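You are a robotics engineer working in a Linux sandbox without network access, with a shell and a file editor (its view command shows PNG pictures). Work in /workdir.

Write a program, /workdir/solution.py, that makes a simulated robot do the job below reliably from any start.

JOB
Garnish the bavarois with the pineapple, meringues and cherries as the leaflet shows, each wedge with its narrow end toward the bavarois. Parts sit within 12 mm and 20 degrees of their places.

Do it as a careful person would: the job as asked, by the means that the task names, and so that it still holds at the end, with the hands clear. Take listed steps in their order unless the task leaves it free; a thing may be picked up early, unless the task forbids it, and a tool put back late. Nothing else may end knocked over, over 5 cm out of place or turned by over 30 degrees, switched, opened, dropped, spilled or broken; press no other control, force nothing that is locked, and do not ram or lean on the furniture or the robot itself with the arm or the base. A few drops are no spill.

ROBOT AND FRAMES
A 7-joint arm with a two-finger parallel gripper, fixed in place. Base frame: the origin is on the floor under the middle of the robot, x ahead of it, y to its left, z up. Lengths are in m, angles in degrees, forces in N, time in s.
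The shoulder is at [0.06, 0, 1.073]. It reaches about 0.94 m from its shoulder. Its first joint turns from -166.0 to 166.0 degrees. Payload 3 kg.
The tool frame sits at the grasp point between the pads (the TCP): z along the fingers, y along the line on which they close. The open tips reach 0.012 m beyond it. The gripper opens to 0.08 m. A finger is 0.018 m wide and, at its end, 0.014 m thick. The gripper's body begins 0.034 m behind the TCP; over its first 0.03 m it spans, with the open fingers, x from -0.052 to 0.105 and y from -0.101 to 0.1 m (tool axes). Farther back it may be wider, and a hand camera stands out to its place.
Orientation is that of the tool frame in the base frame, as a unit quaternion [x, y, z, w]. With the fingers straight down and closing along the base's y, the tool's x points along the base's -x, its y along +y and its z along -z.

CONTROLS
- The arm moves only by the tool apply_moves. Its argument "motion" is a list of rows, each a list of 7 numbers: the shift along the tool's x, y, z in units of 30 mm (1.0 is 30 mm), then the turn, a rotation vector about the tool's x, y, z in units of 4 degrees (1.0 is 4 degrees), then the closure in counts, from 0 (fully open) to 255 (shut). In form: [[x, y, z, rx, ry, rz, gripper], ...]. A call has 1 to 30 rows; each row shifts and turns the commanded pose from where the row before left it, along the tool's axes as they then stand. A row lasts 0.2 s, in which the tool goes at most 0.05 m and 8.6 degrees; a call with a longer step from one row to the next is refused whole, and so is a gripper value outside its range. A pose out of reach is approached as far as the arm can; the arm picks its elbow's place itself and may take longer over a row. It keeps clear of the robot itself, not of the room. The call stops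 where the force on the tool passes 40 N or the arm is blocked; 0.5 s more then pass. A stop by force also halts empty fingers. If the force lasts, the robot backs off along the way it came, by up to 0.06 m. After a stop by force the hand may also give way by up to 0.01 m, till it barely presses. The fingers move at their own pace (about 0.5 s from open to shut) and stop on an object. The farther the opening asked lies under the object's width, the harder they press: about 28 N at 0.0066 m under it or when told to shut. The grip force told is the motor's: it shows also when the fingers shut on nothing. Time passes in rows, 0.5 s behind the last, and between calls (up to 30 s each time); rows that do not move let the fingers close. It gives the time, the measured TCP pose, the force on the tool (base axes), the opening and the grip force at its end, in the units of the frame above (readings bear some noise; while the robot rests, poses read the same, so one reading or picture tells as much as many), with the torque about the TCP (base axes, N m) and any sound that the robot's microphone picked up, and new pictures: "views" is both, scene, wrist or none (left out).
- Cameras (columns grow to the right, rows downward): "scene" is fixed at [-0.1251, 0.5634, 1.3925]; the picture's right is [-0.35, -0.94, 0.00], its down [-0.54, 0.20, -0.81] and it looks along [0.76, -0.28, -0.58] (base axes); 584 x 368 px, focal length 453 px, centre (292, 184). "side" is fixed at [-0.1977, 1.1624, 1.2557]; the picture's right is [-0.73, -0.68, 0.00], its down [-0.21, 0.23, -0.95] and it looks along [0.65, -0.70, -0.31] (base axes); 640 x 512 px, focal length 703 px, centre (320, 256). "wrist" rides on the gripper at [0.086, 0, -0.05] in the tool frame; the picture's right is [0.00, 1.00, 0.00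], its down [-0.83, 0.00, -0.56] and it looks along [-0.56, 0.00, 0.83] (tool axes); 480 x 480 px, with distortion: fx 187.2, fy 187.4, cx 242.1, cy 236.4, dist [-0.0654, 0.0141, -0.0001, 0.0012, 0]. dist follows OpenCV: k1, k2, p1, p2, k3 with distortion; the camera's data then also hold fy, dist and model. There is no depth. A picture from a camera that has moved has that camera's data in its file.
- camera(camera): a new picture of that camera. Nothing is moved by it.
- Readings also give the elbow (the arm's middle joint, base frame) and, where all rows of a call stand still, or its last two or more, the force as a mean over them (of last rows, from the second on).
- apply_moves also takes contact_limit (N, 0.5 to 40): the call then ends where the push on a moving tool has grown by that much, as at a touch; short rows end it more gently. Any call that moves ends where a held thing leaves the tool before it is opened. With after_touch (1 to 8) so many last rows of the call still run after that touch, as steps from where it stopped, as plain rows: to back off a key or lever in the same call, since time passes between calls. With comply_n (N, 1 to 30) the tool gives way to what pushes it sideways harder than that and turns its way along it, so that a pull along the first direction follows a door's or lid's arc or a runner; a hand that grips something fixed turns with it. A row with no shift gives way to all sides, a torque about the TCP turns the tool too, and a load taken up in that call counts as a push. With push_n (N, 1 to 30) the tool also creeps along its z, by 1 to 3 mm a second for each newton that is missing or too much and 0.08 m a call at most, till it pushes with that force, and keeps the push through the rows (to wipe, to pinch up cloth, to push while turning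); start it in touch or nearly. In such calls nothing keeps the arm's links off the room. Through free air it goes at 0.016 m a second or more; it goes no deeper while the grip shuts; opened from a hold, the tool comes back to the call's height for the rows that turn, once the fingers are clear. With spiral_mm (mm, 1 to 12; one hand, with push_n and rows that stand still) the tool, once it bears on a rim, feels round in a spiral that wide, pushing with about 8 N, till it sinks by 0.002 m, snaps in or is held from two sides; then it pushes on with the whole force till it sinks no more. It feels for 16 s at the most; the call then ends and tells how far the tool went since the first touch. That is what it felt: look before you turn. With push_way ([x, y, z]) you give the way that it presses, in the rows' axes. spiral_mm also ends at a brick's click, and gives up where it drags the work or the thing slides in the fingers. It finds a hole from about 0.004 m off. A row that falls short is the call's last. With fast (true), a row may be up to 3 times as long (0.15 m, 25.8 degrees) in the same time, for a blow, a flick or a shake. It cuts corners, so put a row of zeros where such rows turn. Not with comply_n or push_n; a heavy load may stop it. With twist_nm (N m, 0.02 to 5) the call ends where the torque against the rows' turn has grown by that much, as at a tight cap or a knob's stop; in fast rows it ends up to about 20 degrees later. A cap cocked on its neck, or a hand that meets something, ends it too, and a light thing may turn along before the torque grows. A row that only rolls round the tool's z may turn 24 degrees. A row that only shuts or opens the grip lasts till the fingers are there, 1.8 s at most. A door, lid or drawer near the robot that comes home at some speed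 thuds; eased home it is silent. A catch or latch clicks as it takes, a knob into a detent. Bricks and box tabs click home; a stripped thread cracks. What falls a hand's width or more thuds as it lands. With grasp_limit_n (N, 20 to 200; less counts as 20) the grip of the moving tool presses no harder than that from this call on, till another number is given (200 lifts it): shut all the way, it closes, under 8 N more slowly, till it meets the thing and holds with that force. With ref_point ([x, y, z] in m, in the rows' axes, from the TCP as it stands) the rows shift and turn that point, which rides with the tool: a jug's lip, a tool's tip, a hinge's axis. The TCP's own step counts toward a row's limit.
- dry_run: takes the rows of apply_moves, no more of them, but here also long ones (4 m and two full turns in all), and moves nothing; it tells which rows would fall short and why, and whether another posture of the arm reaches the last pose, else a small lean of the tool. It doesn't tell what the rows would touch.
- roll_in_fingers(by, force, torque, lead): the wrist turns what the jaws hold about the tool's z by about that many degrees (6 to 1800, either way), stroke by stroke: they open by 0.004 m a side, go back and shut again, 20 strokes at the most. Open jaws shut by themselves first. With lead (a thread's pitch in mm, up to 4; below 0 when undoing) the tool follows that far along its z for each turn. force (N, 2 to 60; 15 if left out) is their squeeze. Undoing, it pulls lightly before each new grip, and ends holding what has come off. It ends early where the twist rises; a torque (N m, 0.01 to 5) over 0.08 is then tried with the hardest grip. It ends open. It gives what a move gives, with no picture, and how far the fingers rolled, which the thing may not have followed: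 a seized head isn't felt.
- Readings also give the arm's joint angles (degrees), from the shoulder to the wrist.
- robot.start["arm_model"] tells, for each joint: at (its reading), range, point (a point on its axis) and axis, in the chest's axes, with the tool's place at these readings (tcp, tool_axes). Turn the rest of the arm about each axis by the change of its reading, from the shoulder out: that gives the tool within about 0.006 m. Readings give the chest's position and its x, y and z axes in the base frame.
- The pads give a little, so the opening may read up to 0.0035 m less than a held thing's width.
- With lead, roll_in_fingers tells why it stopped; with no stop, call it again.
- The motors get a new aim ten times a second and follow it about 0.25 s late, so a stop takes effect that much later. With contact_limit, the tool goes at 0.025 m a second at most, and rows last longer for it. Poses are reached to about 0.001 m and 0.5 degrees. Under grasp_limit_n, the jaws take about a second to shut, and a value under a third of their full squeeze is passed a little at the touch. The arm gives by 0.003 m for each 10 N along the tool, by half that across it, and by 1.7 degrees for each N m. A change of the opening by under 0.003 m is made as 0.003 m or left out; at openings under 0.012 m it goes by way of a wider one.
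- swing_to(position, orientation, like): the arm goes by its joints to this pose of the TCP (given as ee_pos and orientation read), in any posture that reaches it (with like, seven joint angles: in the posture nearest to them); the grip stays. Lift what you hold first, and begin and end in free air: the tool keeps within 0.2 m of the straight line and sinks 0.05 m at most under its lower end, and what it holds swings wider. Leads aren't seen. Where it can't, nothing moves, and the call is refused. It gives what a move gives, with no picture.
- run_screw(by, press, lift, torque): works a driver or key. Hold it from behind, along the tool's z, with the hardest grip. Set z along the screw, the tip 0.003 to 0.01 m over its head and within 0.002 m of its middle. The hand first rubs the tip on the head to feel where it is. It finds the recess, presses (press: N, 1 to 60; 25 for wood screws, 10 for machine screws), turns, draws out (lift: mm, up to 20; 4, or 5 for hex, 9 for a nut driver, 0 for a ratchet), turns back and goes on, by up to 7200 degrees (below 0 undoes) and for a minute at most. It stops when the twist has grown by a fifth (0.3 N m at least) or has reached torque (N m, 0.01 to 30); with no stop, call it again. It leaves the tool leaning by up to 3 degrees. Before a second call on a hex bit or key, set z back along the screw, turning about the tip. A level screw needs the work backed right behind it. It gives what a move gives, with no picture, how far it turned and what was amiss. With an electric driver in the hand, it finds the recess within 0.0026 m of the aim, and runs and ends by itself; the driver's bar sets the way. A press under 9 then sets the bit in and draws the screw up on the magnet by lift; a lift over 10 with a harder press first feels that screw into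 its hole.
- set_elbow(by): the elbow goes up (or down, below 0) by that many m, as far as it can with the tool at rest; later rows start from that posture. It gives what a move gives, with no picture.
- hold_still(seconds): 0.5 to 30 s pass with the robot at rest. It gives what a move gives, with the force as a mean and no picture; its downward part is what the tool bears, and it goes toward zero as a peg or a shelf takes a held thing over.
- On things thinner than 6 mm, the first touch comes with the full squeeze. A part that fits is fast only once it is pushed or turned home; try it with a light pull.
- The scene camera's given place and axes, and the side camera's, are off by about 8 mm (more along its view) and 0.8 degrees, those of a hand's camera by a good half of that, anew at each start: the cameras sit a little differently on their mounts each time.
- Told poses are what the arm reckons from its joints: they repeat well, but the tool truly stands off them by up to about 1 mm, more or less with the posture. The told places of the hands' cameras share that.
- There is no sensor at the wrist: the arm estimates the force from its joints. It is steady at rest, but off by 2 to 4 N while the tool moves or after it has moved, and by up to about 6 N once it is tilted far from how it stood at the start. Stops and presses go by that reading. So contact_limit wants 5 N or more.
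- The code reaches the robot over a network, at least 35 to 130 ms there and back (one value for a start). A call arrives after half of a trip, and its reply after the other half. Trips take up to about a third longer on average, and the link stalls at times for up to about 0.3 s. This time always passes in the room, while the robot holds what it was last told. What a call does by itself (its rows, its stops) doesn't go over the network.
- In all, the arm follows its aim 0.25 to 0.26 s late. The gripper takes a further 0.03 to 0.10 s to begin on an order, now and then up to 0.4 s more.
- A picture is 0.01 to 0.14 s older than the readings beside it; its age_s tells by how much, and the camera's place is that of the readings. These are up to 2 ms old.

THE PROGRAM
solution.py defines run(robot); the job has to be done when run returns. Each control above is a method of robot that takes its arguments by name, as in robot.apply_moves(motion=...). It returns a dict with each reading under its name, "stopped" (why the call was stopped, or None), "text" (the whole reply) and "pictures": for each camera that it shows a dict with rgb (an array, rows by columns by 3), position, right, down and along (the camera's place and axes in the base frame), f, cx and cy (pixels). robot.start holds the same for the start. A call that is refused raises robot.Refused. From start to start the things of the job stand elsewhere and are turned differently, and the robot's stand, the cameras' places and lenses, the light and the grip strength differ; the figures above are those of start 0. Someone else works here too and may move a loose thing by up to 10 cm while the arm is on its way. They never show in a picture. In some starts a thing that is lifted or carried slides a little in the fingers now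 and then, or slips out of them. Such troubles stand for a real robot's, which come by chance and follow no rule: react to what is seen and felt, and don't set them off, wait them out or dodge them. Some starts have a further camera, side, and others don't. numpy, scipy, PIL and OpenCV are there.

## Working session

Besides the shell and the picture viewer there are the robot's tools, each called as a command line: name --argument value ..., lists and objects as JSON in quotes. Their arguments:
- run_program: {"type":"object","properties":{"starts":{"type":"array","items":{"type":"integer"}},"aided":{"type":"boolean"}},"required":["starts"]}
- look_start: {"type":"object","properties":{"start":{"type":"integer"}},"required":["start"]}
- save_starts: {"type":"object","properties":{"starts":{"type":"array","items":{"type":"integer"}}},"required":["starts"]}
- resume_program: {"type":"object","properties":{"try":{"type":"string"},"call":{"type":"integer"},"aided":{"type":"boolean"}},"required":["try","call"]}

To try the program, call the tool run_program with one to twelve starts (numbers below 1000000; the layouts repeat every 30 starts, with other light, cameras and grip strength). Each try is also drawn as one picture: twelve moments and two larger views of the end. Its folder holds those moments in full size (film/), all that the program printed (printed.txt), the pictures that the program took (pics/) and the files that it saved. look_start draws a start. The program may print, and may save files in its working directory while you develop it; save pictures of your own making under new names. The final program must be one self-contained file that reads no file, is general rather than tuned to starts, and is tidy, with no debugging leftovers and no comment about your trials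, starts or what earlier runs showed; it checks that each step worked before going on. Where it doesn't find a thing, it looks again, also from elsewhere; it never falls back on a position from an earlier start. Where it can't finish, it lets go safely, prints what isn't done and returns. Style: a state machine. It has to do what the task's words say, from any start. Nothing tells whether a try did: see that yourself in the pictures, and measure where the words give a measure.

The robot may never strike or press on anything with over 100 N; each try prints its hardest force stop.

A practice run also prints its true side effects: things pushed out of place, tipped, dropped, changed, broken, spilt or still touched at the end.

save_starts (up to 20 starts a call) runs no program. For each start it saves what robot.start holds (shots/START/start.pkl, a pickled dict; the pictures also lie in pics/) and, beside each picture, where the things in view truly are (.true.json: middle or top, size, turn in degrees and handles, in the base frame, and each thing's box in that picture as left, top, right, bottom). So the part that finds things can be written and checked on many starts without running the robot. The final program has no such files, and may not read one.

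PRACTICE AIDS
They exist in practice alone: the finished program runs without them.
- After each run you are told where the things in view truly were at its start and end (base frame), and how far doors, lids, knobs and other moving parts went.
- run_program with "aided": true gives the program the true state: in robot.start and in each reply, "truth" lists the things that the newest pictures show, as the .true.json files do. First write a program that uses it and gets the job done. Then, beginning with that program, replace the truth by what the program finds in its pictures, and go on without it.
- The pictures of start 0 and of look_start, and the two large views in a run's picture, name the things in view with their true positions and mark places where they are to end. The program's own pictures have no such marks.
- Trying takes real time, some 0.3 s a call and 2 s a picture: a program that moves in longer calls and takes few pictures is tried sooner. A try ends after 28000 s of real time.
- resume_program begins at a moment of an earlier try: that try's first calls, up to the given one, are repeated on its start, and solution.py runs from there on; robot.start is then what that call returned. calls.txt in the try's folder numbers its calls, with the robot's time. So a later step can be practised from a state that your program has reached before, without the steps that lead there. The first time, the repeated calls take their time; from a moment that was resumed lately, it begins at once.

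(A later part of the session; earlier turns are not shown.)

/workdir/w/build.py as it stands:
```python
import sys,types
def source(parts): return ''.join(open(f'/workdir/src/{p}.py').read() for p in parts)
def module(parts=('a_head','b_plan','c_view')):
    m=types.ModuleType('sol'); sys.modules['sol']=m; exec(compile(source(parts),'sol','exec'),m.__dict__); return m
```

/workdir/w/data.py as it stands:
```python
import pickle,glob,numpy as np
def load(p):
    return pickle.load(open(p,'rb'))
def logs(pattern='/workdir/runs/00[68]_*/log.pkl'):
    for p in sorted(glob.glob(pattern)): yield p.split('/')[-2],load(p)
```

```bash
cd /workdir && cat src/c_view.py
```

```text
# --------------------------------------------------------------------------
# Pictures
# --------------------------------------------------------------------------

def smooth(image, sigma):
    return cv2.GaussianBlur(image, (0, 0), sigma)


def ramp(values, low, high):
    return np.clip((values - low) / (high - low), 0.0, 1.0)


def closed(image, span):
    """The image with dark gaps up to so many pixels wide filled in."""
    return cv2.morphologyEx(image, cv2.MORPH_CLOSE, cv2.getStructuringElement(cv2.MORPH_ELLIPSE, (int(span) | 1,) * 2))


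def over_ground(values, low, high, span):
    """How far each pixel's value lies over the median round it, which is taken to be between low and high."""
    ground = cv2.medianBlur(np.uint8(255 * ramp(values, low, high)), span)
    return values - low - ground * np.float32((high - low) / 255)


def pixels_at(image, pixels, fill=0.0):
    """The image's values at (column, row) pairs."""
    flat = np.ascontiguousarray(pixels.reshape(-1, pixels.shape[-2], 2), np.float32)
    values = cv2.remap(image, flat, None, cv2.INTER_LINEAR, borderMode=cv2.BORDER_CONSTANT, borderValue=fill)
    return values.reshape(pixels.shape[:-1])


def level_grid(middle, half, cell):
    """A square of points round the middle, at its height."""
    steps = cell * np.arange(-round(half / cell), round(half / cell) + 1)
    x, y = np.meshgrid(steps, steps)
    return middle + np.dstack([x, y, np.zeros_like(x)])


def ring_mean(image, inner, outer, cell):
    """For each cell of a level grid, the mean over a ring round it."""
    radius = level_distance(level_grid(np.zeros(3), outer, cell), np.zeros(3))
    kernel = ((radius >= inner) & (radius <= outer)).astype(np.float32)
    return cv2.filter2D(image, -1, kernel / kernel.sum())


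def peak(scores):
    return np.unravel_index(np.argmax(scores), scores.shape)


class View:
    """A picture, its camera's geometry and its colours as logarithms, which shade does not change.

    mount: how far the camera truly sits from its told place, as a shift and a turn in its own axes.
    """

    def __init__(self, picture, mount=np.zeros(6)):
        self.picture = picture
        self.mounted(mount)
        channels = np.log(smooth(np.asarray(picture["rgb"], np.float32), 0.6) + 4.0)
        self.light = channels[..., 1].copy()
        self.red, self.blue = channels[..., 0] - self.light, channels[..., 2] - self.light
        self.clear = np.ones_like(self.light)

    def mounted(self, mount):
        told = np.column_stack([self.picture[axis] for axis in ("right", "down", "along")])
        self.position = np.asarray(self.picture["position"]) + told @ mount[:3]
        self.axes = told @ Rotation.from_rotvec(mount[3:], degrees=True).as_matrix()
        return self

    def project(self, points):
        """The pixels of these points; those outside the lens's field land outside the picture."""
        local = (points - self.position) @ self.axes
        ahead = local[..., 2] > 0.4 * np.linalg.norm(local, axis=-1)
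        depth = np.where(ahead, local[..., 2], 1.0)
        x, y = local[..., 0] / depth, local[..., 1] / depth
        lens = self.picture
        if lens.get("dist") is not None:
            k1, k2, p1, p2, k3 = lens["dist"]
            r2 = x * x + y * y
            gain = 1 + r2 * (k1 + r2 * (k2 + r2 * k3))
            x, y = (x * gain + 2 * p1 * x * y + p2 * (r2 + 2 * x * x),
                    y * gain + 2 * p2 * x * y + p1 * (r2 + 2 * y * y))
        pixels = np.stack([lens["f"] * x + lens["cx"], lens.get("fy", lens["f"]) * y + lens["cy"]], axis=-1)
        return np.where(ahead[..., None], pixels, -1000.0)

    def sample(self, image, points, fill=0.0):
        return pixels_at(image, self.project(points), fill)

    def cover(self, points):
        """Mark what lies behind the convex body with these points as hidden."""
        pixels = self.project(points)
        pixels = pixels[pixels[:, 0] > -1000.0]
        if len(pixels) >= 3:
            cv2.fillConvexPoly(self.clear, cv2.convexHull(np.round(pixels).astype(np.int32)), 0.0)


FINGER_SHADE = np.vstack([box_points([-0.011, 0.011], [-0.002, 0.017], [0.014, -0.008]),
                          box_points([-0.012, 0.012], [0.004, 0.034], [-0.036])])
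BODY_SHADE = box_points([-0.01, 0.023], np.linspace(-0.1, 0.1, 21), [-0.033, -0.06])


def wrist_view(reading, mount):
    """The hand camera's picture, with what the hand itself hides marked."""
    view = View(reading["pictures"]["wrist"], mount)
    axes = Rotation.from_quat(reading["orientation"]).as_matrix()
    finger = FINGER_SHADE + [0.0, reading["opening"] / 2, 0.0]
    for points in (finger, finger * [1, -1, 1], BODY_SHADE):
        view.cover(np.asarray(reading["ee_pos"]) + points @ axes.T)
    return view


# --------------------------------------------------------------------------
# Finding the plate, the leaflet and the trays
# --------------------------------------------------------------------------

PLATE_SCORE = 0.009


def find_plate(view, middle, half):
    """The likeliest middle of a teal plate under a yellow top, with its score."""
    cell = 0.004
    grid = level_grid(at_height(middle, PLATE_RIM_Z), half + 0.16, cell)
    teal = view.sample(np.clip(view.blue - view.red, -0.3, 0.15), grid, -0.2)
    yellow = view.sample(np.clip(-view.blue - 0.15, 0.0, 0.27) * view.clear, grid + (TOP_Z - PLATE_RIM_Z) * UP)
    rim = ring_mean(teal, 0.105, 0.13, cell) - ring_mean(teal, 0.135, 0.16, cell)
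    scores = np.maximum(rim, 0.0) * ring_mean(yellow, 0.0, 0.058, cell) * (level_distance(grid, middle) < half)
    return scores.max(), at_height(grid[peak(scores)], 0.0)


def find_hollows(view, middle):
    """The plate's site and the pixels of the four hollows' middles, or None."""
    cell, rim = 0.0005, 0.010
    grid = level_grid(at_height(middle, TOP_Z), 0.085, cell)
    orange = ramp(view.sample(view.red - view.blue, grid), 0.0, 1.6)
    spots = ring_mean(orange, 0.0, 0.008, cell) - ring_mean(orange, 0.012, 0.016, cell)
    middles = level_grid(grid[len(grid) // 2, len(grid) // 2], 0.025, 0.001)
    pattern = HOLLOW_RADIUS * unit(np.arange(0.0, 90.0, 1.5)[:, None] + 90.0 * np.arange(4))
    cells = (middles[:, :, None, None] + pattern - grid[0, 0])[..., :2] / cell
    scores = np.sort(pixels_at(spots, cells.reshape(len(middles), -1, 2)).reshape(cells.shape[:-1]))[..., :3].mean(-1)
    row, column, turn = peak(scores)
    if scores.max() < 0.08:
        return None
    circle = unit(np.arange(0.0, 360.0, 7.5))
    pixels = []
    for hollow in middles[row, column] + pattern[turn]:
        for half, step in ((0.005, 0.0005), (0.0006, 0.0001)):
            tries = level_grid(hollow, half, step)
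            outer, inner = (view.sample(view.light, tries[:, :, None] + r * circle) for r in (rim + 0.0008, rim - 0.0008))
            hollow = tries[peak(np.tanh(np.abs(outer - inner) / 0.12).mean(axis=-1))]
        pixels.append(view.project(hollow))
    return Site(at_height(middles[row, column], 0.0), bearing(pattern[turn, 0])), np.array(pixels)


def calibrate(sightings):
    """The hand camera's mount and the plate's site that fit the hollows in all views, and the misfit in pixels."""
    guess = sightings[0][1]

    def misfit(values):
        errors = []
        for view, site, pixels in sightings:
            yaw = values[8] + 90.0 * round((site.yaw - guess.yaw) / 90.0)
            hollows = [*values[6:8], TOP_Z] + HOLLOW_RADIUS * unit(yaw + 90.0 * np.arange(4))
            errors.append((view.mounted(values[:6]).project(hollows) - pixels).ravel() / 0.5)
        return np.concatenate(errors + [values[:3] / 0.004, values[3:6] / 0.4])

    fit = least_squares(misfit, [*np.zeros(6), *guess.pos[:2], guess.yaw], loss="soft_l1",
                        x_scale=[0.001] * 3 + [0.3] * 3 + [0.001] * 2 + [1.0])
    return fit.x[:6], Site(at_height(fit.x[6:8], 0.0), fit.x[8]), 0.5 * np.median(np.abs(fit.fun[:-6]))


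LEAFLET_PLATES = ((-0.1535, 0.190, 0.045, 0.0335),     # the drawn plates: middle and half axes on its face
                  (-0.026, 0.071, 0.0685, 0.051),
                  (0.1255, 0.0645, 0.0515, 0.0515))
LEAFLET_SCORE = 0.05


def leaflet_face(leaflet, marks):
    """The points at these (right, up) marks on the leaflet's face."""
    lean = np.radians(LEAFLET_LEAN)
    upward = np.sin(lean) * unit(leaflet.yaw + 90.0) + np.cos(lean) * UP
    return leaflet.pos + marks[:, :1] * unit(leaflet.yaw) + marks[:, 1:2] * upward


def leaflet_points(leaflet):
    right = np.linspace(-0.5, 0.5, 15) * (LEAFLET_WIDTH + 0.01)
    return leaflet_face(leaflet, box_points(right, np.linspace(0.0, LEAFLET_LENGTH, 11), [0.0]))


def find_leaflet(view, plate):
    """The leaflet's site, from the teal plates drawn on it, with its score."""
    circle = unit(np.arange(0.0, 360.0, 20.0))[:, :2]
    bands = ((0.88, 1.0), (1.15, -0.6), (0.4, -0.4))
    marks = np.vstack([[u, v] + size * circle * [a, b] for u, v, a, b in LEAFLET_PLATES for size, _ in bands])
    weights = np.tile(np.repeat([w for _, w in bands], len(circle)), len(LEAFLET_PLATES)) / (3 * len(circle))
    teal = np.where(view.clear, np.clip(view.blue - view.red, -0.4, 0.1), -0.2).astype(np.float32)

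    def best_of(grid, yaw):
        scores = view.sample(teal, leaflet_face(Site(grid.reshape(-1, 1, 3), yaw), marks), -0.2) @ weights
        return scores.max(), Site(grid.reshape(-1, 3)[scores.argmax()], yaw)

    grid = level_grid(at_height(plate.pos, TABLE_Z + 0.0015), 0.45, 0.01)
    facing = bearing(plate.pos - SHOULDER) - 90.0
    _, site = max((best_of(grid, facing + turn) for turn in np.arange(-75.0, 76.0, 5.0)), key=first)
    grid = level_grid(site.pos, 0.012, 0.002)
    return max((best_of(grid, site.yaw + turn) for turn in np.arange(-5.0, 5.1, 1.0)), key=first)


TRAY_SCORE = 0.5


def find_tray(view, near):
    """The site of the tray round this point, from the sharp lines of its rim, with its score."""
    cell = 0.001
    grid = level_grid(at_height(near, TRAY_RIM_Z - 0.002), 0.28, cell)
    light, seen = view.sample(view.light, grid), view.sample(view.clear, grid)
    seen = cv2.erode(seen, np.ones((7, 7))) > 0.99
    lines = smooth(light, 1.0) - smooth(light, 3.0)
    slopes = [cv2.Sobel(lines, cv2.CV_32F, *order) / 8 for order in ((1, 0), (0, 1))]
    along = np.linspace(-0.85, 0.85, 16)[:, None]

    def best_of(middles, yaw):
        x, y = unit(yaw), unit(yaw + 90.0)
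        sides = []
        for across, lengthwise, (reach, length) in ((x, y, TRAY_HALF), (y, x, TRAY_HALF[::-1])):
            crossing = np.abs(slopes[0] * across[0] + slopes[1] * across[1])
            parallel = np.abs(slopes[0] * lengthwise[0] + slopes[1] * lengthwise[1])
            edge = smooth(np.where(seen, np.tanh(np.maximum(crossing - 2 * parallel, 0) / 0.012), 0.3).astype(np.float32), 2.0)
            for side in (-1, 1):
                points = middles[:, :, None] + side * (reach - 0.003) * across + along * length * lengthwise
                sides.append(pixels_at(edge, (points - grid[0, 0])[..., :2] / cell).mean(axis=-1))
        scores = np.mean(sides, axis=0)
        return scores.max(), Site(at_height(middles[peak(scores)], TRAY_Z), yaw)

    middles = level_grid(grid[len(grid) // 2, len(grid) // 2], 0.11, 0.003)
    _, site = max((best_of(middles, yaw) for yaw in np.arange(0.0, 180.0, 3.0)), key=first)
    middles = level_grid(site.pos, 0.004, 0.001)
    return max((best_of(middles, site.yaw + turn) for turn in np.arange(-2.0, 2.1, 0.5)), key=first)


# --------------------------------------------------------------------------
# Finding the garnishes
# --------------------------------------------------------------------------

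NEW_SCORES = {WEDGE: 0.22, MERINGUE: 0.19, RING: 0.20, CHERRY: 0.25}
KNOWN_SCORES = {WEDGE: 0.14, MERINGUE: 0.18, RING: 0.06, CHERRY: 0.16}      # enough where such a part was before
SIGHT = 0.34                # parts are made out up to this far from the camera
FAIR_VIEW, GOOD_VIEW, FULL_VIEW = 0.7, 0.9, 0.98
RIDGES = 8                  # round a meringue


def likeness(view, kind):
    """How much each pixel has this kind's colour, from 0 to 1. A meringue shares its pale one with the trays."""
    if kind is CHERRY:
        return ramp(view.red + 0.5 * np.minimum(view.blue, 0.0), 0.3, 0.7)
    if kind is MERINGUE:
        pale = ramp(view.blue, -0.65, -0.5) * ramp(view.red, -0.14, -0.06) * (1 - ramp(view.red, 0.35, 0.5))
        return pale * ramp(view.light - np.median(view.light), -1.0, -0.7)
    size = view.picture["f"] * RING.width / (view.position[2] - TRAY_Z)
    span = int(np.clip(2.6 * size, 61, 241)) | 1
    flesh = ramp(over_ground(-view.blue - np.maximum(view.red - 0.4, 0.0), -0.1, 0.6, span), 0.25, 0.65)
    glare = ramp(over_ground(view.light, 2.5, 5.6, span), 0.0, 0.2) * closed(flesh, min(0.5 * size, 35))
    return closed(np.maximum(flesh, glare), 5)


def outline(view, part, above=0.0, count=48):
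    """Evenly spread pixels on the outline of the part above this height, and the outward normals there."""
    hull = np.maximum(part.kind.hull, [-1.0, -1.0, above])
    points = part.pos + hull @ Rotation.from_euler("z", part.yaw, degrees=True).as_matrix().T
    corners = cv2.convexHull(view.project(points).astype(np.float32))[:, 0]
    sides = np.roll(corners, -1, axis=0) - corners
    lengths = np.linalg.norm(sides, axis=1) + 1e-9
    ends = np.cumsum(lengths)
    spread = (np.arange(count) + 0.5) / count * ends[-1]
    side = np.searchsorted(ends, spread)
    forward = sides[side] / lengths[side, None]
    pixels = corners[side] + forward * (spread - ends[side] + lengths[side])[:, None]
    return pixels, forward @ [[0.0, -1.0], [1.0, 0.0]]


def rosette_scores(view, image, spots):
    """For each spot, how much the surface of a meringue there looks pale and ridged all round; about 1 for a true one."""
    angles = np.arange(0.0, 360.0, 45.0 / RIDGES)
    rings = ((0.0128, 0.008), (0.0115, 0.011), (0.0098, 0.014), (0.008, 0.017), (0.006, 0.02))
    points = spots[..., None, None, :] + np.array([r * unit(angles) + z * UP for r, z in rings])
    sight = view.position - spots.reshape(-1, 3).mean(axis=0) - 0.014 * UP
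    facing = (0.85 * unit(angles) + 0.52 * UP) @ sight > 0.35 * np.linalg.norm(sight)
    pixels = view.project(points)
    light = pixels_at(view.light, pixels)
    ripple = light - (np.roll(light, 4, axis=-1) + np.roll(light, -4, axis=-1)) / 2

    def nearby_mean(values):
        return uniform_filter1d(values.mean(axis=-2), 17, mode="wrap")[..., facing]

    in_step = np.abs(nearby_mean(ripple * np.exp(1j * RIDGES * np.radians(angles))))
    ridged = (in_step / (np.sqrt(np.abs(nearby_mean(ripple ** 2))) + 0.01)).mean(axis=-1)
    pale = pixels_at(image, pixels)[..., facing].mean(axis=(-2, -1))
    return ridged / 0.4 * ramp(pale, 0.4, 0.8)


def outline_scores(view, image, part, shifts, above=0.0):
    """For each shift of the part, how well the picture shows its outline there; 1 at best."""
    pixels, normals = outline(view, part, above)
    middle = part.pos + part.kind.height / 2 * UP
    pixels = pixels + (view.project(middle + shifts) - view.project(middle))[..., None, :]

    def across(channel, out):
        return pixels_at(channel, pixels + out * normals)

    def edge(out):
        steps = [weight * (across(channel, out - 1.3) - across(channel, out + 1.3))
                 for weight, channel in ((1.0, view.light), (2.0, view.red), (2.0, view.blue))]
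        return np.tanh(np.linalg.norm(steps, axis=0) / 0.15)

    seen = across(view.clear, 1.0) + 1e-6
    share = np.minimum(seen.mean(axis=-1) / 0.7, 1.0)
    if part.kind is MERINGUE:
        sharpness = np.average((edge(-1.3) + edge(0.3)) / 2 - 0.7 * edge(3.5), axis=-1, weights=seen)
        return share * sharpness * rosette_scores(view, image, part.pos + shifts)
    band = 0.0044 * view.picture["f"] / np.linalg.norm(middle - view.position)
    profile = [across(image, out) for out in np.linspace(-band, band, 8)]
    overhang = 2 * np.mean(profile, axis=0) - 1
    even, square, contrast = (np.average(values, axis=-1, weights=seen)
                              for values in (overhang, overhang ** 2, profile[0] - profile[-1]))
    misfit = np.sqrt(square - 0.75 * even ** 2)     # blur gives an even overhang, which counts less
    return share * (1 - 2 * misfit) * ramp(contrast, 0.35, 0.75)


def expected(part, known):
    return any(part.matches(other, 0.008, 20.0) for other in known)


def fit_part(view, image, part, known):
    """The part moved and turned to where its outline fits best, with its score."""
    def fit(start, turn, half, step):
        shifts = level_grid(np.zeros(3), half, step)
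        turned = replace(start, yaw=wrap(start.yaw + turn))
        scores = outline_scores(view, image, turned, shifts)
        if start.kind is WEDGE:     # seen at a flat angle, its wet sides mirror the plate
            scores = np.maximum(scores, outline_scores(view, image, turned, shifts, WEDGE.height) - 0.08)
        return scores.max(), replace(turned, pos=start.pos + shifts[peak(scores)])

    def merit(result):      # from some sides a wedge has the same outline either way round
        return result[0] + 0.12 * expected(result[1], known)

    if part.kind is not WEDGE:
        return fit(fit(part, 0.0, 0.015, 0.0015)[1], 0.0, 0.002, 0.0004)
    rough = sorted((fit(part, turn, 0.0075, 0.00125) for turn in np.arange(0.0, 360.0, 10.0)), key=merit, reverse=True)
    return max((fit(guess, turn, 0.0016, 0.0004) for _, guess in rough[:3] for turn in np.arange(-6.0, 6.1, 1.5)), key=merit)


def likely_spots(view, image, kind, middle, half):
    """Where parts of this kind may stand near middle: patches of their colour, or of edges that run all ways."""
    cell, size = 0.0015, kind.width / 2
    grid = level_grid(middle, half + 0.04, cell)
    pixels = view.project(grid + 0.45 * kind.height * UP)
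    plan = pixels_at(image, pixels)
    if kind is MERINGUE:
        slopes = np.gradient(pixels_at(view.light, pixels))
        x, y = slopes * cv2.erode(plan, np.ones((3, 3))) / np.maximum(np.hypot(*slopes), 0.03)
        xx, xy, yy = (smooth(term, 0.7 * size / cell) for term in (x * x, x * y, y * y))
        scores = xx + yy - np.hypot(xx - yy, 2 * xy)
    else:
        hole = 0.45 * size if kind is RING else 0.0
        scores = ring_mean(plan, hole, size, cell) - 0.7 * ring_mean(plan, 1.5 * size, 1.5 * size + 0.006, cell)
    tops = (scores >= cv2.dilate(scores, np.ones((11, 11)))) & (scores > 0.2) & (level_distance(grid, middle) < half)
    return grid[tops][np.argsort(-scores[tops])[:20]]


def find_parts(view, kind, middle, half, floor=None, known=()):
    """Parts of this kind near middle, as (score, part). floor gives the height on which they stand, else middle's."""
    image = likeness(view, kind) * view.clear
    known = [part for part in known if part.kind is kind]
    fresh = [Part(kind, at_height(pos, floor(pos)) if floor else pos) for pos in likely_spots(view, image, kind, middle, half)]
    found = []
    for start in known + fresh:
        if any(level_distance(start.pos, part.pos) < 0.008 for _, part in found):
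            continue
        score, part = fit_part(view, image, start, known)
        if score > (KNOWN_SCORES if expected(part, known) else NEW_SCORES)[kind]:
            found.append((score, part))
    return found


def exposure(view, part):
    """How much of the part the picture would show well, from 0 to 1."""
    offset = part.pos - view.position
    near = 1 - ramp(np.linalg.norm(offset), SIGHT - 0.03, SIGHT + 0.07)
    steep = 1 - ramp(np.hypot(*offset[:2]) / max(-offset[2], 0.001), 1.2, 2.2)
    points = part.pos + revolved([(part.kind.radius, 0.0), (0.7 * part.kind.radius, 0.9 * part.kind.height)])
    return min(near, steep, view.sample(view.clear, points).mean())


def credible(world, score, part):
    """Whether to believe a new find. A tray's rim or corner, or a mark on the floor, may look like a meringue."""
    if part.kind is not MERINGUE or world.tray_margin(part.pos) > 0.028:
        return True
    return score > 0.28 and abs(world.tray_margin(part.pos) - 0.003) > 0.009 and np.hypot(*part.pos[:2]) > STAND_RADIUS


def overlap(a, b):
    return np.linalg.norm(a.pos - b.pos) < 0.35 * (a.kind.width + b.kind.width)


def find_among(view, neighbours, parts):
    """Those of these parts that are there after all, judged by the outline that no neighbour runs into."""
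    images = {part.kind: likeness(view, part.kind) * view.clear for part in parts}
    for other in neighbours:
        view.cover(other.pos + revolved([(other.kind.radius + 0.002, z) for z in (0.0, other.kind.height)]))
    fits = [(part, *fit_part(view, images[part.kind], part, [part])) for part in parts]
    return [fit for part, score, fit in fits if expected(fit, [part]) and score > KNOWN_SCORES[part.kind]]


def observe(world, view):
    """Bring the world's parts into line with a picture of the hand's camera; gives the parts that it shows.

    A part that should be in full view and isn't found is struck off; a half-hidden one is kept as it was.
    """
    found, due = [], []

    def scan(kinds, level, half, floor, parts):
        due.extend(part for part in parts if exposure(view, part) > FULL_VIEW)
        lost = [part for part in world.traces[-6:] if world.missing(part.kind) > 0 and abs(part.pos[2] - level[2]) < 0.01]
        known = [part for part in parts + lost if exposure(view, part) > FAIR_VIEW]
        for kind in kinds:
            found.extend((score, part) for score, part in find_parts(view, kind, level, half, floor, known)
                         if (exposure(view, part) > FAIR_VIEW if expected(part, known)
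                             else exposure(view, part) > GOOD_VIEW and credible(world, score, part)))

    if world.leaflet:
        view.cover(leaflet_points(world.leaflet))
    on_top = [part for part in world.parts if part.pos[2] > TOP_Z - 0.01]
    if view.position[2] > TOP_Z + 0.04:
        kinds = [kind for kind in STEPS
                 if kind in (RING, CHERRY) or world.missing(kind) > 0 or any(part.kind is kind for part in on_top)]
        scan(kinds, at_height(world.plate.pos, TOP_Z), TOP_RADIUS - 0.004, world.top_under, on_top)
    view.cover(world.plate.pos + revolved([(FOOT_RADIUS - 0.002, PLATE_Z), (TOP_RADIUS + 0.001, TOP_Z)]))
    for part in on_top:
        view.cover(part.pos + 1.1 * part.kind.hull)
    reach = np.sqrt(max(SIGHT ** 2 - (view.position[2] - TRAY_Z) ** 2, 0.0))
    scan(STEPS, at_height(view.position, TRAY_Z), reach, world.floor_under,
         [part for part in world.parts if part not in on_top])

    def rank(fit):
        score, part = fit
        return part.kind is not RING, part.kind is MERINGUE, not expected(part, world.parts), -score

    shown = []
    for _, part in sorted(found, key=rank):
        if sum(other.kind is part.kind for other in shown) < part.kind.count and not any(overlap(part, o) for o in shown):
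            shown.append(part)
    shown += find_among(view, shown, [part for part in due if not any(overlap(part, other) for other in shown)])
    unseen = [part for part in world.parts if not any(overlap(part, other) for other in shown)]
    world.parts = shown + [part for part in unseen if part not in due]
    world.traces += [part for part in unseen if part in due]
    return shown


def tray_hints(world, view):
    """Points on the table round which a distant picture shows most pineapple or cherries, the best first."""
    view.cover(world.plate.pos + revolved([(PLATE_RADIUS, PLATE_Z), (TOP_RADIUS, TOP_Z)]))
    if world.leaflet:
        view.cover(leaflet_points(world.leaflet))
    hints = []
    for kind in (WEDGE, CHERRY):
        points = np.array([part.pos for _, part in find_parts(view, kind, at_height(world.plate.pos, TRAY_Z), 0.55)])
        for point in points:
            company = level_distance(points, point) < 0.14
            hints.append((company.sum(), points[company].mean(axis=0)))
    return [point for _, point in sorted(hints, key=first, reverse=True)]
```

```bash
cd /workdir && cat src/d_job.py
```

```text
# --------------------------------------------------------------------------
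# Driving the robot
# --------------------------------------------------------------------------

TOUCH = 6.0                     # N on the tool that end a careful move
FAINT_GRIP, LIGHT_GRIP = 0.4, 1.0      # N between the pads
GRIP_STEP = MAX_OPENING / 255


class Hand:
    """Moves the tool through Poses, works the grip and takes the hand camera's pictures."""

    def __init__(self, robot):
        self.robot, self.reading = robot, robot.start
        self.closure = 0
        self.held = None            # the kind of part in the fingers
        self.mount = np.zeros(6)
        self.aim_pos, self.aim_axes = self.measured()

    def measured(self):
        return np.array(self.reading["ee_pos"], float), Rotation.from_quat(self.reading["orientation"]).as_matrix()

    @property
    def pose(self):
        _, y, z = self.aim_axes.T
        heading = bearing(y) + 90.0
        return Pose(self.aim_pos, heading, np.degrees(np.arctan2(z @ unit(heading), -z[2])))

    @property
    def opening(self):
        return self.reading["opening"]

    @property
    def force(self):
        """Between the pads."""
        return self.reading["grasp_force"]

    @property
    def twist(self):
        """How far the upper arm is turned about its length; 0 with the elbow straight up."""
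        return abs(self.reading["joint angles"][2])

    def still_row(self):
        return [0.0] * 6 + [self.closure]

    def send(self, rows, **options):
        for start in range(0, len(rows), 30):
            self.reading = self.robot.apply_moves(motion=rows[start:start + 30], **options)
            stopped, slack = self.reading["stopped"], self.force < LIGHT_GRIP
            if self.held and ("left the tool" in str(stopped) or (slack and self.held.squeeze_to)):
                self.held = None
            if stopped:
                self.aim_pos, self.aim_axes = self.measured()
                return False
        return True

    def move(self, way, step=0.035, **options):
        """Go through these poses; tells whether the last was reached."""
        rows, pos, axes = [], self.aim_pos, self.aim_axes
        for start, goal in zip([self.pose] + way, way):
            for pose in interpolate(start, goal, step, 7.0):
                turn = Rotation.from_matrix(axes.T @ pose.axes).as_rotvec(degrees=True)
                rows.append([*map(float, axes.T @ (pose.pos - pos) / 0.03), *map(float, turn / 4.0), self.closure])
                pos, axes = pose.pos, pose.axes
        if not self.send(rows + [self.still_row()], **options):
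            return False
        true_pos, true_axes = self.measured()
        miss, skew = np.linalg.norm(true_pos - pos), np.degrees(Rotation.from_matrix(true_axes.T @ axes).magnitude())
        self.aim_pos, self.aim_axes = (true_pos, true_axes) if miss > 0.0015 or skew > 0.8 else (pos, axes)
        return miss < 0.004 and skew < 2.5

    def raise_elbow(self):
        self.reading = self.robot.set_elbow(by=0.2)

    def swing_straight(self):
        """Take the same pose with the arm untwisted. The tool swings wide, so it has to be high over everything."""
        position, roll = self.reading["ee_pos"], self.reading["joint angles"][6]
        like = [float(bearing(position - SHOULDER)), 0.0, 0.0, 120.0, 0.0, 50.0, roll]
        self.reading = self.robot.swing_to(position=position, orientation=self.reading["orientation"], like=like)
        self.aim_pos, self.aim_axes = self.measured()

    def lower(self, goal):
        """Go down gently; tells whether the goal was reached. The force is only estimated, so a touch is checked once."""
        for _ in range(2):
            self.move([goal], 0.004, contact_limit=TOUCH)
            if np.linalg.norm(self.measured()[0] - goal.pos) < 0.0025:
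                return True
        return False

    def ask_opening(self, opening):
        """The fingers go to this opening during the next call."""
        self.closure = int(round(255 - opening / GRIP_STEP))

    def grip(self, opening):
        """Bring the fingers to this opening, and give the force between them."""
        self.held = None
        self.ask_opening(opening)
        self.send([self.still_row()])
        return self.force

    def pinch(self, opening):
        """Close from this opening till the pads just bear, and give a part that is barely touched time to settle.

        So small a step is only made by way of a wider opening.
        """
        for _ in range(20):
            self.grip(opening + 0.005)
            force = self.grip(opening)
            if force > LIGHT_GRIP:
                return True
            if force < FAINT_GRIP:
                opening -= GRIP_STEP
        return False

    def take(self, kind):
        bears = self.grip(kind.squeeze_to) > LIGHT_GRIP if kind.squeeze_to else self.pinch(kind.width)
        self.held = kind if bears and self.opening < kind.width + 0.005 else None
        return bool(self.held)

    def look(self):
        picture = self.robot.camera(camera="wrist")["pictures"]
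        return wrist_view({**self.reading, "pictures": picture}, self.mount)


# --------------------------------------------------------------------------
# The job
# --------------------------------------------------------------------------

class State(Enum):
    FIND_PLATE = auto()
    MEASURE_PLATE = auto()
    FIND_TRAYS = auto()
    CHOOSE = auto()
    SEARCH = auto()
    APPROACH = auto()
    ALIGN = auto()
    GRASP = auto()
    CARRY = auto()
    PLACE = auto()
    INSPECT = auto()
    RECOVER = auto()
    FINISH = auto()
    DONE = auto()


MAX_VISITS = {State.FIND_PLATE: 3, State.FIND_TRAYS: 3, State.SEARCH: 12, State.APPROACH: 60,
              State.GRASP: 30, State.RECOVER: 15, State.INSPECT: 60}
SAFE_Z = 1.08                   # over everything on the table
CLOSE_VIEW, TRAY_VIEW, PLATE_VIEW = 0.16, 0.20, 0.27    # camera heights


class Job:
    """Each state is a method of the same name that gives the next state."""

    def __init__(self, robot):
        self.robot, self.hand, self.world = robot, Hand(robot), World()
        self.visits = Counter()
        self.kind = None            # of the step in hand
        self.transfer = None
        self.searched = set()       # kinds that were searched for in vain since one of them was last moved
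        self.overview = None

    def run(self):
        state = State.FIND_PLATE
        while state is not State.DONE:
            self.visits[state] += 1
            if self.visits[state] > MAX_VISITS.get(state, np.inf):
                state = State.FINISH
            try:
                state = getattr(self, state.name.lower())()
            except self.robot.Refused as refusal:
                print(f"The robot refused a call: {refusal}")
                state = State.DONE if state is State.FINISH else State.FINISH

    # ---- Moving and looking

    def travel(self, goal, opening):
        """Go to this pose clear of everything. The arm is kept untwisted, since its joints otherwise run out."""
        hand = self.hand
        if hand.twist > 25.0:
            hand.raise_elbow()
        if hand.twist > 75.0 and not hand.held:
            self.stand_back(self.world.plate.pos)
            hand.swing_straight()
        return hand.move(route(self.world, hand.pose, goal, opening))

    def stand_back(self, target, turn=0.0):
        goal = facing_back(at_height(target, SAFE_Z) - 0.16 * unit(bearing(target - SHOULDER)), turn)
        self.hand.move([self.hand.pose.at(max(SAFE_Z, self.hand.pose.pos[2])), goal])

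    def look_from_afar(self, target, turn=0.0):
        self.hand.ask_opening(MAX_OPENING)
        self.stand_back(target, turn)
        return self.hand.look()

    def look_down_at(self, target, height):
        """The picture from over this point, or None if the camera can't get there."""
        pose = vantage(self.world, self.hand.pose, at_height(target, TRAY_Z), height)
        if pose is None:
            return None
        self.travel(pose, self.hand.opening)
        return self.hand.look()

    def survey(self, target, height):
        """Look from over this point, and give the parts that are seen."""
        view = self.look_down_at(target, height)
        return observe(self.world, view) if view else []

    def sight_part(self, slack, turn_slack):
        """Look, and give the part of the transfer as far as is known now, if that is about where it was."""
        observe(self.world, self.hand.look())
        return next((part for part in self.world.parts if part.matches(self.transfer.part, slack, turn_slack)), None)

    def aim_at(self, part):
        """Shift the grasp along with a better measure of its part; tells whether it is still free."""
        old, pick = self.transfer.part, self.transfer.pick
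        turn = wrap(part.yaw - old.yaw) if part.kind is WEDGE else 0.0
        pick = Pose(pick.pos + part.pos - old.pos, pick.heading + turn, pick.lean)
        self.transfer = replace(self.transfer, part=part, pick=pick)
        return np.isfinite(grasp_cost(self.world, pick, part.kind, part))

    # ---- Getting to know the table

    def find_plate(self):
        seen = [find_plate(View(picture), SHOULDER, 0.95) for picture in self.robot.start["pictures"].values()]
        guesses = [middle for score, middle in sorted(seen, key=first, reverse=True) if score > PLATE_SCORE]
        for guess in guesses + [SHOULDER + 0.6 * unit(a) for a in (0.0, 45.0, 90.0, -45.0, -90.0)]:
            view = self.look_from_afar(guess)
            score, middle = find_plate(view, guess, 0.3)
            if score > PLATE_SCORE and level_distance(middle, guess) > 0.08:
                view = self.look_from_afar(middle)
                score, middle = find_plate(view, middle, 0.08)
            if score > PLATE_SCORE:
                self.world.plate, self.overview = Site(middle), view
                self.locate_leaflet()
                return State.MEASURE_PLATE
        return State.FINISH

    def locate_leaflet(self):
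        for turn in (0.0, 40.0, -40.0):
            view = self.look_from_afar(self.world.plate.pos, turn) if turn else self.overview
            score, site = find_leaflet(view, self.world.plate)
            if score > LEAFLET_SCORE:
                self.world.leaflet = site
                return

    def measure_plate(self):
        """See the hollows from all sides, which also tells how the hand's camera truly sits."""
        sightings = []
        for turn, z in ((-80.0, 0.90), (0.0, 0.93), (90.0, 0.88), (180.0, 0.91)):
            self.travel(facing_back(at_height(self.world.plate.pos, z), turn), MAX_OPENING)
            view = self.hand.look()
            hollows = find_hollows(view, self.world.plate.pos)
            if hollows:
                sightings.append((view, *hollows))
        if len(sightings) >= 3:
            mount, site, misfit = calibrate(sightings)
            if misfit < 1.0:
                self.hand.mount, self.world.plate = mount, site
                self.overview.mounted(mount)
                return State.FIND_TRAYS
        return State.FIND_PLATE

    def find_trays(self):
        """Each tray is looked for where the overview shows most of its garnishes."""
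        world = self.world
        for hint in tray_hints(world, self.overview):
            if len(world.trays) == 2 or any(level_distance(hint, tray.pos) < 0.16 for tray in world.trays):
                continue
            view = self.look_down_at(hint, TRAY_VIEW + 0.04)
            score, tray = find_tray(view, hint) if view else (0.0, None)
            if score > TRAY_SCORE:
                world.trays.append(tray)
                self.survey(tray.pos, TRAY_VIEW)
        if len(world.trays) == 2:
            return State.CHOOSE
        self.overview = self.look_from_afar(world.plate.pos, 50.0 * (-1) ** self.visits[State.FIND_TRAYS])
        return State.FIND_TRAYS

    # ---- Garnishing

    def choose(self):
        """Take up the first step that is open and can be gone on with."""
        for kind in filter(self.world.open_places, STEPS):
            self.kind, self.transfer = kind, plan_transfer(self.world, kind)
            if kind not in self.searched and (self.world.missing(kind) > 0 or not self.transfer):
                return State.SEARCH
            if self.transfer:
                return State.APPROACH
        return State.FINISH

    def search(self):
        """Look for a part that is missing or can't be taken: where it was last, on the trays and the plate, then all round."""
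        world, kind, middle = self.world, self.kind, self.world.plate.pos
        traces = [part.pos for part in reversed(world.traces) if part.kind is kind][:3]
        near = [(pos, height) for height in (TRAY_VIEW, CLOSE_VIEW) for pos in traces]
        trays = [(tray.pos, TRAY_VIEW) for tray in world.trays]
        sides = [(middle + 0.12 * unit(a), CLOSE_VIEW) for a in world.plate.yaw + np.arange(22.5, 360.0, 90.0)]
        table = [(middle + r * unit(a), PLATE_VIEW) for r in (0.25, 0.45) for a in np.arange(0.0, 360.0, 45.0)]
        for target, height in near + trays + sides + table:
            if level_distance(target, SHOULDER) > STAND_RADIUS:
                for part in self.survey(target, height):
                    if part.kind is kind and on_table(part):    # or on the floor beyond its edge
                        self.survey(part.pos, CLOSE_VIEW)
            if world.missing(kind) <= 0 and (not world.open_places(kind) or plan_transfer(world, kind)):
                return State.CHOOSE
        self.searched.add(kind)
        return State.CHOOSE

    def approach(self):
        opening = open_width(self.kind)
        self.hand.ask_opening(opening)
        if not self.travel(self.transfer.pick.raised(HOVER), opening):
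            return State.RECOVER
        part = self.sight_part(0.006, 10.0)
        if part is None or part not in self.world.loose_parts(self.kind) or not self.aim_at(part):
            self.world.balks.append(self.transfer.pick)
            return State.CHOOSE
        return State.ALIGN

    def align(self):
        """From just over the part, check that it still lies where the last look showed it."""
        if not self.hand.move([self.transfer.pick.raised(self.kind.height + 0.004)], 0.015):
            return State.RECOVER
        before = self.transfer.part
        part = self.sight_part(0.004, 6.0)
        if part is not None:
            part.pos = (part.pos + before.pos) / 2
            if self.aim_at(part):
                return State.GRASP
        self.world.balks.append(self.transfer.pick)
        self.hand.move([self.hand.pose.raised(0.03)], 0.015)
        return State.CHOOSE

    def grasp(self):
        hand, pick = self.hand, self.transfer.pick
        if not (hand.lower(pick) and hand.take(self.kind)):
            return State.RECOVER
        self.world.parts.remove(self.transfer.part)
        self.searched.discard(self.kind)
        for rise in (0.006, 0.025):
            if not (hand.move([pick.raised(rise)], 0.012) and hand.held and hand.force > FAINT_GRIP):
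                return State.RECOVER
        return State.CARRY

    def carry(self):
        arrived = self.travel(self.transfer.put.raised(0.025), self.kind.width)
        return State.PLACE if arrived and self.hand.held else State.RECOVER

    def place(self):
        hand, put = self.hand, self.transfer.put
        hand.lower(put.raised(0.0015))
        hand.grip(open_width(self.kind))
        self.world.parts.append(replace(self.transfer.place))
        hand.move([hand.pose.raised(0.04)], 0.015)
        return State.INSPECT

    def inspect(self):
        """Check where the plate stands and that the part is seen in its place; after the last one, that all are."""
        world, place = self.world, self.transfer.place
        if level_distance(place.pos, world.plate.pos) > PLATE_RADIUS:
            self.survey(place.pos, TRAY_VIEW)
            return State.CHOOSE
        view = self.look_down_at(world.plate.pos, PLATE_VIEW) or self.hand.look()
        score, middle = find_plate(view, world.plate.pos, 0.15)
        if score > PLATE_SCORE and level_distance(middle, world.plate.pos) > 0.009:
            hollows = find_hollows(view, middle)
            world.plate = hollows[0] if hollows else Site(middle, world.plate.yaw)
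            return State.INSPECT
        shown = observe(world, view)
        places = [place] if any(map(world.open_places, STEPS)) else sum(map(world.places, STEPS), [])
        for place in places:
            if not any(map(place.matches, shown)):
                shown += self.survey(place.pos, TRAY_VIEW)
        return State.CHOOSE

    def recover(self):
        """After a stop, a failed grip or a slip: set down what is still held, rise and look again."""
        self.let_go()
        world, here = self.world, self.hand.pose.pos
        world.balks.append(self.transfer.pick)
        world.traces.append(Part(self.kind, at_height(here, world.floor_under(here))))
        self.survey(here, TRAY_VIEW)
        return State.CHOOSE

    def let_go(self):
        hand = self.hand
        if hand.held:
            pick = self.transfer.pick
            if level_distance(hand.pose.pos, pick.pos) > 0.005:
                self.travel(pick.raised(0.025), self.kind.width)
            hand.lower(pick.raised(0.001))
        hand.grip(open_width(self.kind))
        hand.move([hand.pose.raised(0.04)], 0.015)

    def finish(self):
        """Leave the hand empty and clear of everything, and say what isn't done."""
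        if self.world.plate is None:
            print("Not done: the bavarois was not found.")
            return State.DONE
        if self.hand.held:
            self.let_go()
        if self.hand.pose.pos[2] < TOP_Z + 0.1:
            self.travel(facing_back(at_height(self.world.plate.pos, TOP_Z + 0.15)), self.hand.opening)
        undone = [f"{len(places)} of {kind.count} ({kind.name})" for kind in STEPS
                  if (places := self.world.open_places(kind))]
        print("Not done; still to be placed: " + ", ".join(undone) + "." if undone else "The bavarois is garnished.")
        return State.DONE


def run(robot):
    Job(robot).run()
```

```bash
cd /workdir && cat src/dev_wrap.py && cat w/sum.py && ls runs/032 | head -20 && ls runs/032/* | head -30
```

```text
import pickle, builtins, traceback
_NAMES={'pineapple wedge':WEDGE,'meringue':MERINGUE,'pineapple ring':RING,'cocktail cherry':CHERRY}
_TAG={'find_plate':'overview','measure_plate':'calib','find_trays':'tray','approach':'hover','align':'near','inspect':'check'}
_RNG=np.random.default_rng(); _DROPS={} #DROPS
def _p(*a):
    with open('dev.txt','a') as f: builtins.print(*a,file=f)
class _Proxy:
    def __init__(s,robot): s._r=robot; s.start=robot.start; s.Refused=robot.Refused; s.log=[('start',robot.start)]; s.tag=''; s.truth=robot.start.get('truth',[]); s.last=robot.start
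    due=False
    def drop(s,kw):
        s.due=False; rows=kw['motion']; k=int(_RNG.integers(0,max(len(rows)-3,1))); c=rows[0][6]
        rows=rows[:k]+[r[:6]+[c-30] for r in rows[k:k+2]]+[[0.0]*6+[c-30],[0.0]*6+[c]]
        r=s._r.apply_moves(motion=rows); s._r.hold_still(seconds=1.0); T=s._r.camera(camera='scene')['truth']+s._r.camera(camera='wrist')['truth']
        _p('   DROP at',r['ee_pos'],r.get('sound'),{(t['name'][-6:],*t['centre'],t['tilt']) for t in T if t['name'] in _NAMES and t['tilt']>20})
        return {**r,'stopped':'stopped: the held thing left the tool'}
    def __getattr__(s,name):
        def call(**kw):
            r=s.drop(kw) if name=='apply_moves' and s.tag=='carry' and s.due else getattr(s._r,name)(**kw)
            if name=='camera': r={**{k:v for k,v in s.last.items()},**{k:v for k,v in r.items() if v is not None}}
            else: s.last=r
            s.truth=r.get('truth',s.truth); s.log.append((s.tag,r))
            odd=[l for l in r['text'].split('\n') if l.split(':')[0] not in s.start and not l.startswith(('joints allow','mean force','stops so far'))]
            if name=='swing_to': _p('   ! swing',s.tag,r['joint angles'])
            if name not in('camera','set_elbow') and (r.get('stopped') or odd): _p('   !',s.tag,r.get('clock'),r.get('ee_pos'),r.get('ft_force'),r.get('opening'),r.get('grasp_force'),odd)
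            return r
        return call
def run(robot):
    px=_Proxy(robot); job=Job(px)
    def near(kind,pos):
        c=[t for t in px.truth if _NAMES.get(t['name']) is kind]
        return min(c,key=lambda t:np.linalg.norm(np.array(t['centre'])-pos),default=None)
    def err(part):
        t=near(part.kind,part.pos)
        if t is None: return '-'
        return '%s%s%s'%((1000*(t['centre']-part.pos)[:2]).round(1),' y%.0f'%wrap(t['yaw']-part.yaw) if part.kind is WEDGE else '',' tilt%d'%t['tilt'] if t['tilt']>4 else '')
    def wrapf(name,f):
        def g():
            px.tag=_TAG.get(name,name); n0=len(px.log)
            if name=='carry' and _DROPS.get(job.kind.name,0)>0 and _RNG.random()<0.6: _DROPS[job.kind.name]-=1; px.due=True
            nxt=f(); t=job.transfer; x=''; h=job.hand
            if name=='choose' and nxt is State.APPROACH: x='%s %s -> %s cost %.2f lean %d h %.1f turn %d %d'%(t.part.kind.name,t.part.pos.round(3),t.place.pos.round(3),t.cost,t.pick.lean,1000*(t.pick.pos[2]-t.part.pos[2]),t.pick.turn,t.put.turn)
            if name in('approach','align'): x='err '+err(t.part)
            if name in('grasp','carry'):
                th=near(job.kind,h.measured()[0])
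                x='open %.1f/%.1f'%(1000*h.opening,h.reading['grasp_force'])+(' rel %s tilt %d'%((h.measured()[1].T@(th['centre']-h.measured()[0])*1000).round(1),th['tilt']) if th else '')
            if name=='inspect': x='placed '+err(t.place)
            if name=='measure_plate': x='mount %s %s'%((1000*h.mount[:3]).round(1),h.mount[3:].round(2))
            if name in('find_trays','search','inspect','recover','approach','align'): x+=' n '+''.join(str(k.count-job.world.missing(k)) for k in STEPS)
            _p('%5.0f %4d %-8s> %-8s %s'%(h.reading['clock'],n0,name[:8],nxt.name[:8].lower(),x)); return nxt
        return g
    for st in State:
        if hasattr(job,st.name.lower()): setattr(job,st.name.lower(),wrapf(st.name.lower(),getattr(job,st.name.lower())))
    try: job.run()
    finally: pickle.dump(px.log,open('log.pkl','wb'))
# sum.py RUNPREFIX : outcome of each run from the last truth, plus the odd lines of dev.txt
import sys,glob,pickle,re,numpy as np
for d in sorted(sum((glob.glob(f'/workdir/runs/{p}*') for p in sys.argv[1].split(',')),[])):
    try: T=open(d+'/dev.txt').read().split('\n')
    except Exception: print(d,'no dev.txt'); continue
    print('==',d.split('/')[-1],open(d+'/printed.txt').read().strip()[-200:],'| t',[l for l in T if l.strip()][-1].split()[0])
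    n=0
    for i,l in enumerate(T):
        odd=('DROP' in l or 'recover' in l or 'search' in l or re.search(r'(approach|align) *> choose',l) or ('!' in l and 'changed by as much' not in l) or re.search(r'tilt ?(\d\d+)',l) and 'inspect' in l and int(re.search(r'tilt ?(\d\d+)',l)[1])>20
             or re.search(r'find_pla> (?!measure)|measure_> (?!find_tra)|find_tra> (?!choose)|choose *> finish|inspect > inspect',l) and 0 or re.search(r'measure_> find_pla|find_tra> find_tra|inspect > inspect',l))
        m=re.search(r'placed \[ *(\S+) +(\S+) *\]',l)
        if m and np.hypot(float(m[1]),float(m[2]))>4: odd=True
        if odd and (n:=n+1)<int(sys.argv[2] if len(sys.argv)>2 else 14): print("   ",l.strip()[:170])ls: cannot access 'runs/032': No such file or directory
ls: cannot access 'runs/032/*': No such file or directory
```

```bash
cd /workdir && cat w/show.py w/t_obs.py w/mk.py
```

```text
# show.py run idx... : wrist pictures of a log (full or crop round x,y,z with -c)
import sys; sys.path.insert(0,'/workdir/w')
from data import *; from build import *; from calib import calib; from mont import mont
import cv2
a=sys.argv[1:]; c=None
if '-c' in a: i=a.index('-c'); c=np.array(eval(a[i+1])); del a[i:i+2]
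L=load(glob.glob(f'/workdir/runs/{a[0]}*/log.pkl')[0]); S=module(); mount=calib(S,L)[0]; ims=[]
for i in map(int,a[1:]):
    while not L[i][1].get('pictures'): i+=1
    t,r=L[i]; v=S.wrist_view(r,mount); im=v.picture['rgb'].copy()
    if c is not None:
        m=v.project(c); h=0.04*187/np.linalg.norm(c-v.position)
        im=cv2.warpAffine(im,np.array([[h/120,0,m[0]-h],[0,h/120,m[1]-h]]),(240,240),flags=cv2.INTER_CUBIC|cv2.WARP_INVERSE_MAP)
    else: im=cv2.resize(im,(400,400),interpolation=cv2.INTER_AREA)
    cv2.putText(im,'%d %s'%(i,t),(2,12),0,0.45,(255,0,0)); ims.append(im)
cv2.imwrite('/tmp/m.png',mont(ims,min(len(ims),5 if c is not None else 3))[...,::-1])
# t_obs.py RUN idx... : observe() on these pictures in sequence, starting from an empty world
import sys; sys.path.insert(0,'/workdir/w')
from data import *; from build import *; from calib import calib
S=module(); L=load(glob.glob(f'/workdir/runs/{sys.argv[1]}*/log.pkl')[0]); mount,site,e=calib(S,L)
W=S.World(plate=site); ov=next(r for t,r in L if t=='overview' and r.get('pictures')); W.leaflet=S.find_leaflet(S.wrist_view(ov,mount),site)[1]
tr={}
for t,r in L:
    for th in r.get('truth',[]):
        if 'tray' in th['name']: tr.setdefault(tuple(np.round(th['centre'][:2],1)),th)
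W.trays=[S.Site(S.at_height(th['centre'],S.TRAY_Z),th['yaw']) for th in tr.values()]
for i in map(int,sys.argv[2:]):
    while not L[i][1].get('pictures'): i+=1
    sh=S.observe(W,S.wrist_view(L[i][1],mount))
    print(i,L[i][0],[(p.kind.name[0],(1000*p.pos).round().astype(int).tolist(),round(p.yaw)) for p in sh])
    print('   truth',[(t['name'].split()[-1][0],(1000*np.array(t['centre'])).round().astype(int).tolist(),t['yaw'],t['tilt']) for t in L[i][1]['truth'] if t['name'].split()[-1] in('wedge','meringue','ring','cherry')])
import sys; sys.path.insert(0,'/workdir/w')
from build import source
P=['a_head','b_plan','c_view','d_job']+([] if 'final' in sys.argv else ['dev_wrap'])
s=source(P)
for a in sys.argv[1:]:
    if a.startswith('drop='): s=s.replace('_DROPS={} #DROPS','_DROPS=dict(zip(("wedge","meringue","ring","cherry"),map(int,%r)))'%a[5:])
compile(s,'solution.py','exec'); open('/workdir/solution.py','w').write(s); print(len(s.split('\n')),'lines')
```

```bash
cd /workdir && ls runs | tail -14; python3 w/sum.py 032 60 | grep -E "==|DROP" | cut -c1-200
```

```text
031_start25
031_start26
031_start27
031_start28
031_start29
031_start30
031_start32
031_start4
032_start1
032_start2
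032_start3
032_start5
032_start6
032_start8
== 032_start1 Not done; still to be placed: 3 of 4 (wedge), 1 of 4 (cherry). | t 1316
    DROP at [0.0735, 0.5458, 0.8095] None set()
    DROP at [0.1429, 0.5321, 0.8493] None {(' wedge', 0.119, 0.529, 0.753, 90)}
    DROP at [0.3971, 0.6337, 0.8304] None {(' wedge', 0.119, 0.529, 0.753, 90)}
    DROP at [-0.0005, 0.6199, 0.8347] None {(' wedge', 0.119, 0.529, 0.753, 90)}
    DROP at [0.5648, 0.4534, 0.8473] None {(' wedge', 0.119, 0.529, 0.753, 90)}
    DROP at [0.3166, 0.5907, 0.8768] None {('cherry', 0.401, 0.571, 0.757, 180), (' wedge', 0.119, 0.529, 0.753, 90)}
== 032_start2 The bavarois is garnished. | t 592
    DROP at [0.3097, 0.4012, 0.7886] None set()
    DROP at [0.5388, 0.3414, 0.8103] None set()
    DROP at [0.6729, 0.1719, 0.7901] None {('ringue', 0.676, 0.162, 0.749, 131)}
    DROP at [0.4992, 0.2741, 0.8591] None {('ringue', 0.521, 0.122, 0.757, 131)}
    DROP at [0.5931, 0.1057, 0.8778] None {('ringue', 0.521, 0.122, 0.757, 131)}
    DROP at [0.6169, -0.0201, 0.8483] None {('ringue', 0.521, 0.122, 0.757, 131)}
== 032_start3 The bavarois is garnished. | t 817
    DROP at [0.0557, 0.4136, 0.8493] None set()
    DROP at [0.1782, 0.4782, 0.7896] None set()
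    DROP at [0.5036, 0.5456, 0.8507] None set()
    DROP at [0.3944, 0.4389, 0.8777] None {('ringue', 0.428, 0.396, 0.758, 119), ('ringue', 0.298, 0.402, 0.757, 131)}
    DROP at [0.6365, 0.4193, 0.8791] None {('ringue', 0.428, 0.396, 0.758, 119), ('ringue', 0.298, 0.402, 0.757, 131)}
== 032_start5 The bavarois is garnished. | t 652
    DROP at [0.1976, 0.5079, 0.8286] None {(' wedge', 0.193, 0.502, 0.761, 24)}
    DROP at [0.1994, 0.51, 0.792] None {(' wedge', 0.195, 0.505, 0.76, 21)}
    DROP at [0.5379, 0.5722, 0.8121] None set()
    DROP at [0.1626, 0.5682, 0.859] None set()
    DROP at [0.5273, 0.446, 0.8781] None set()
== 032_start6 Not done; still to be placed: 1 of 4 (meringue), 1 of 4 (cherry). | t 1008
    DROP at [0.553, 0.0442, 0.8093] None set()
    DROP at [0.6386, -0.2641, 0.8493] None set()
    DROP at [0.5477, -0.1953, 0.8189] None set()
    DROP at [0.6801, 0.0566, 0.8594] None set()
    DROP at [0.5645, -0.5803, 0.8466] None {('cherry', 0.534, -0.623, 0.754, 46)}
    DROP at [0.5892, -0.3243, 0.8609] None {('cherry', 0.6, -0.348, 0.758, 133)}
== 032_start8 Not done; still to be placed: 4 of 4 (wedge), 1 of 4 (meringue), 1 of 1 (ring). | t 952
    DROP at [0.5522, 0.2172, 0.8501] None set()
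    DROP at [0.7051, 0.0362, 0.7901] None set()
    DROP at [0.5434, 0.2086, 0.8595] None {('e ring', 0.534, 0.277, 0.765, 27)}
    DROP at [0.6119, 0.1522, 0.8577] None {('e ring', 0.534, 0.277, 0.765, 27)}
    DROP at [0.5748, 0.1154, 0.8572] None {('cherry', 0.599, 0.091, 0.758, 97), ('e ring', 0.534, 0.277, 0.765, 27)}
```

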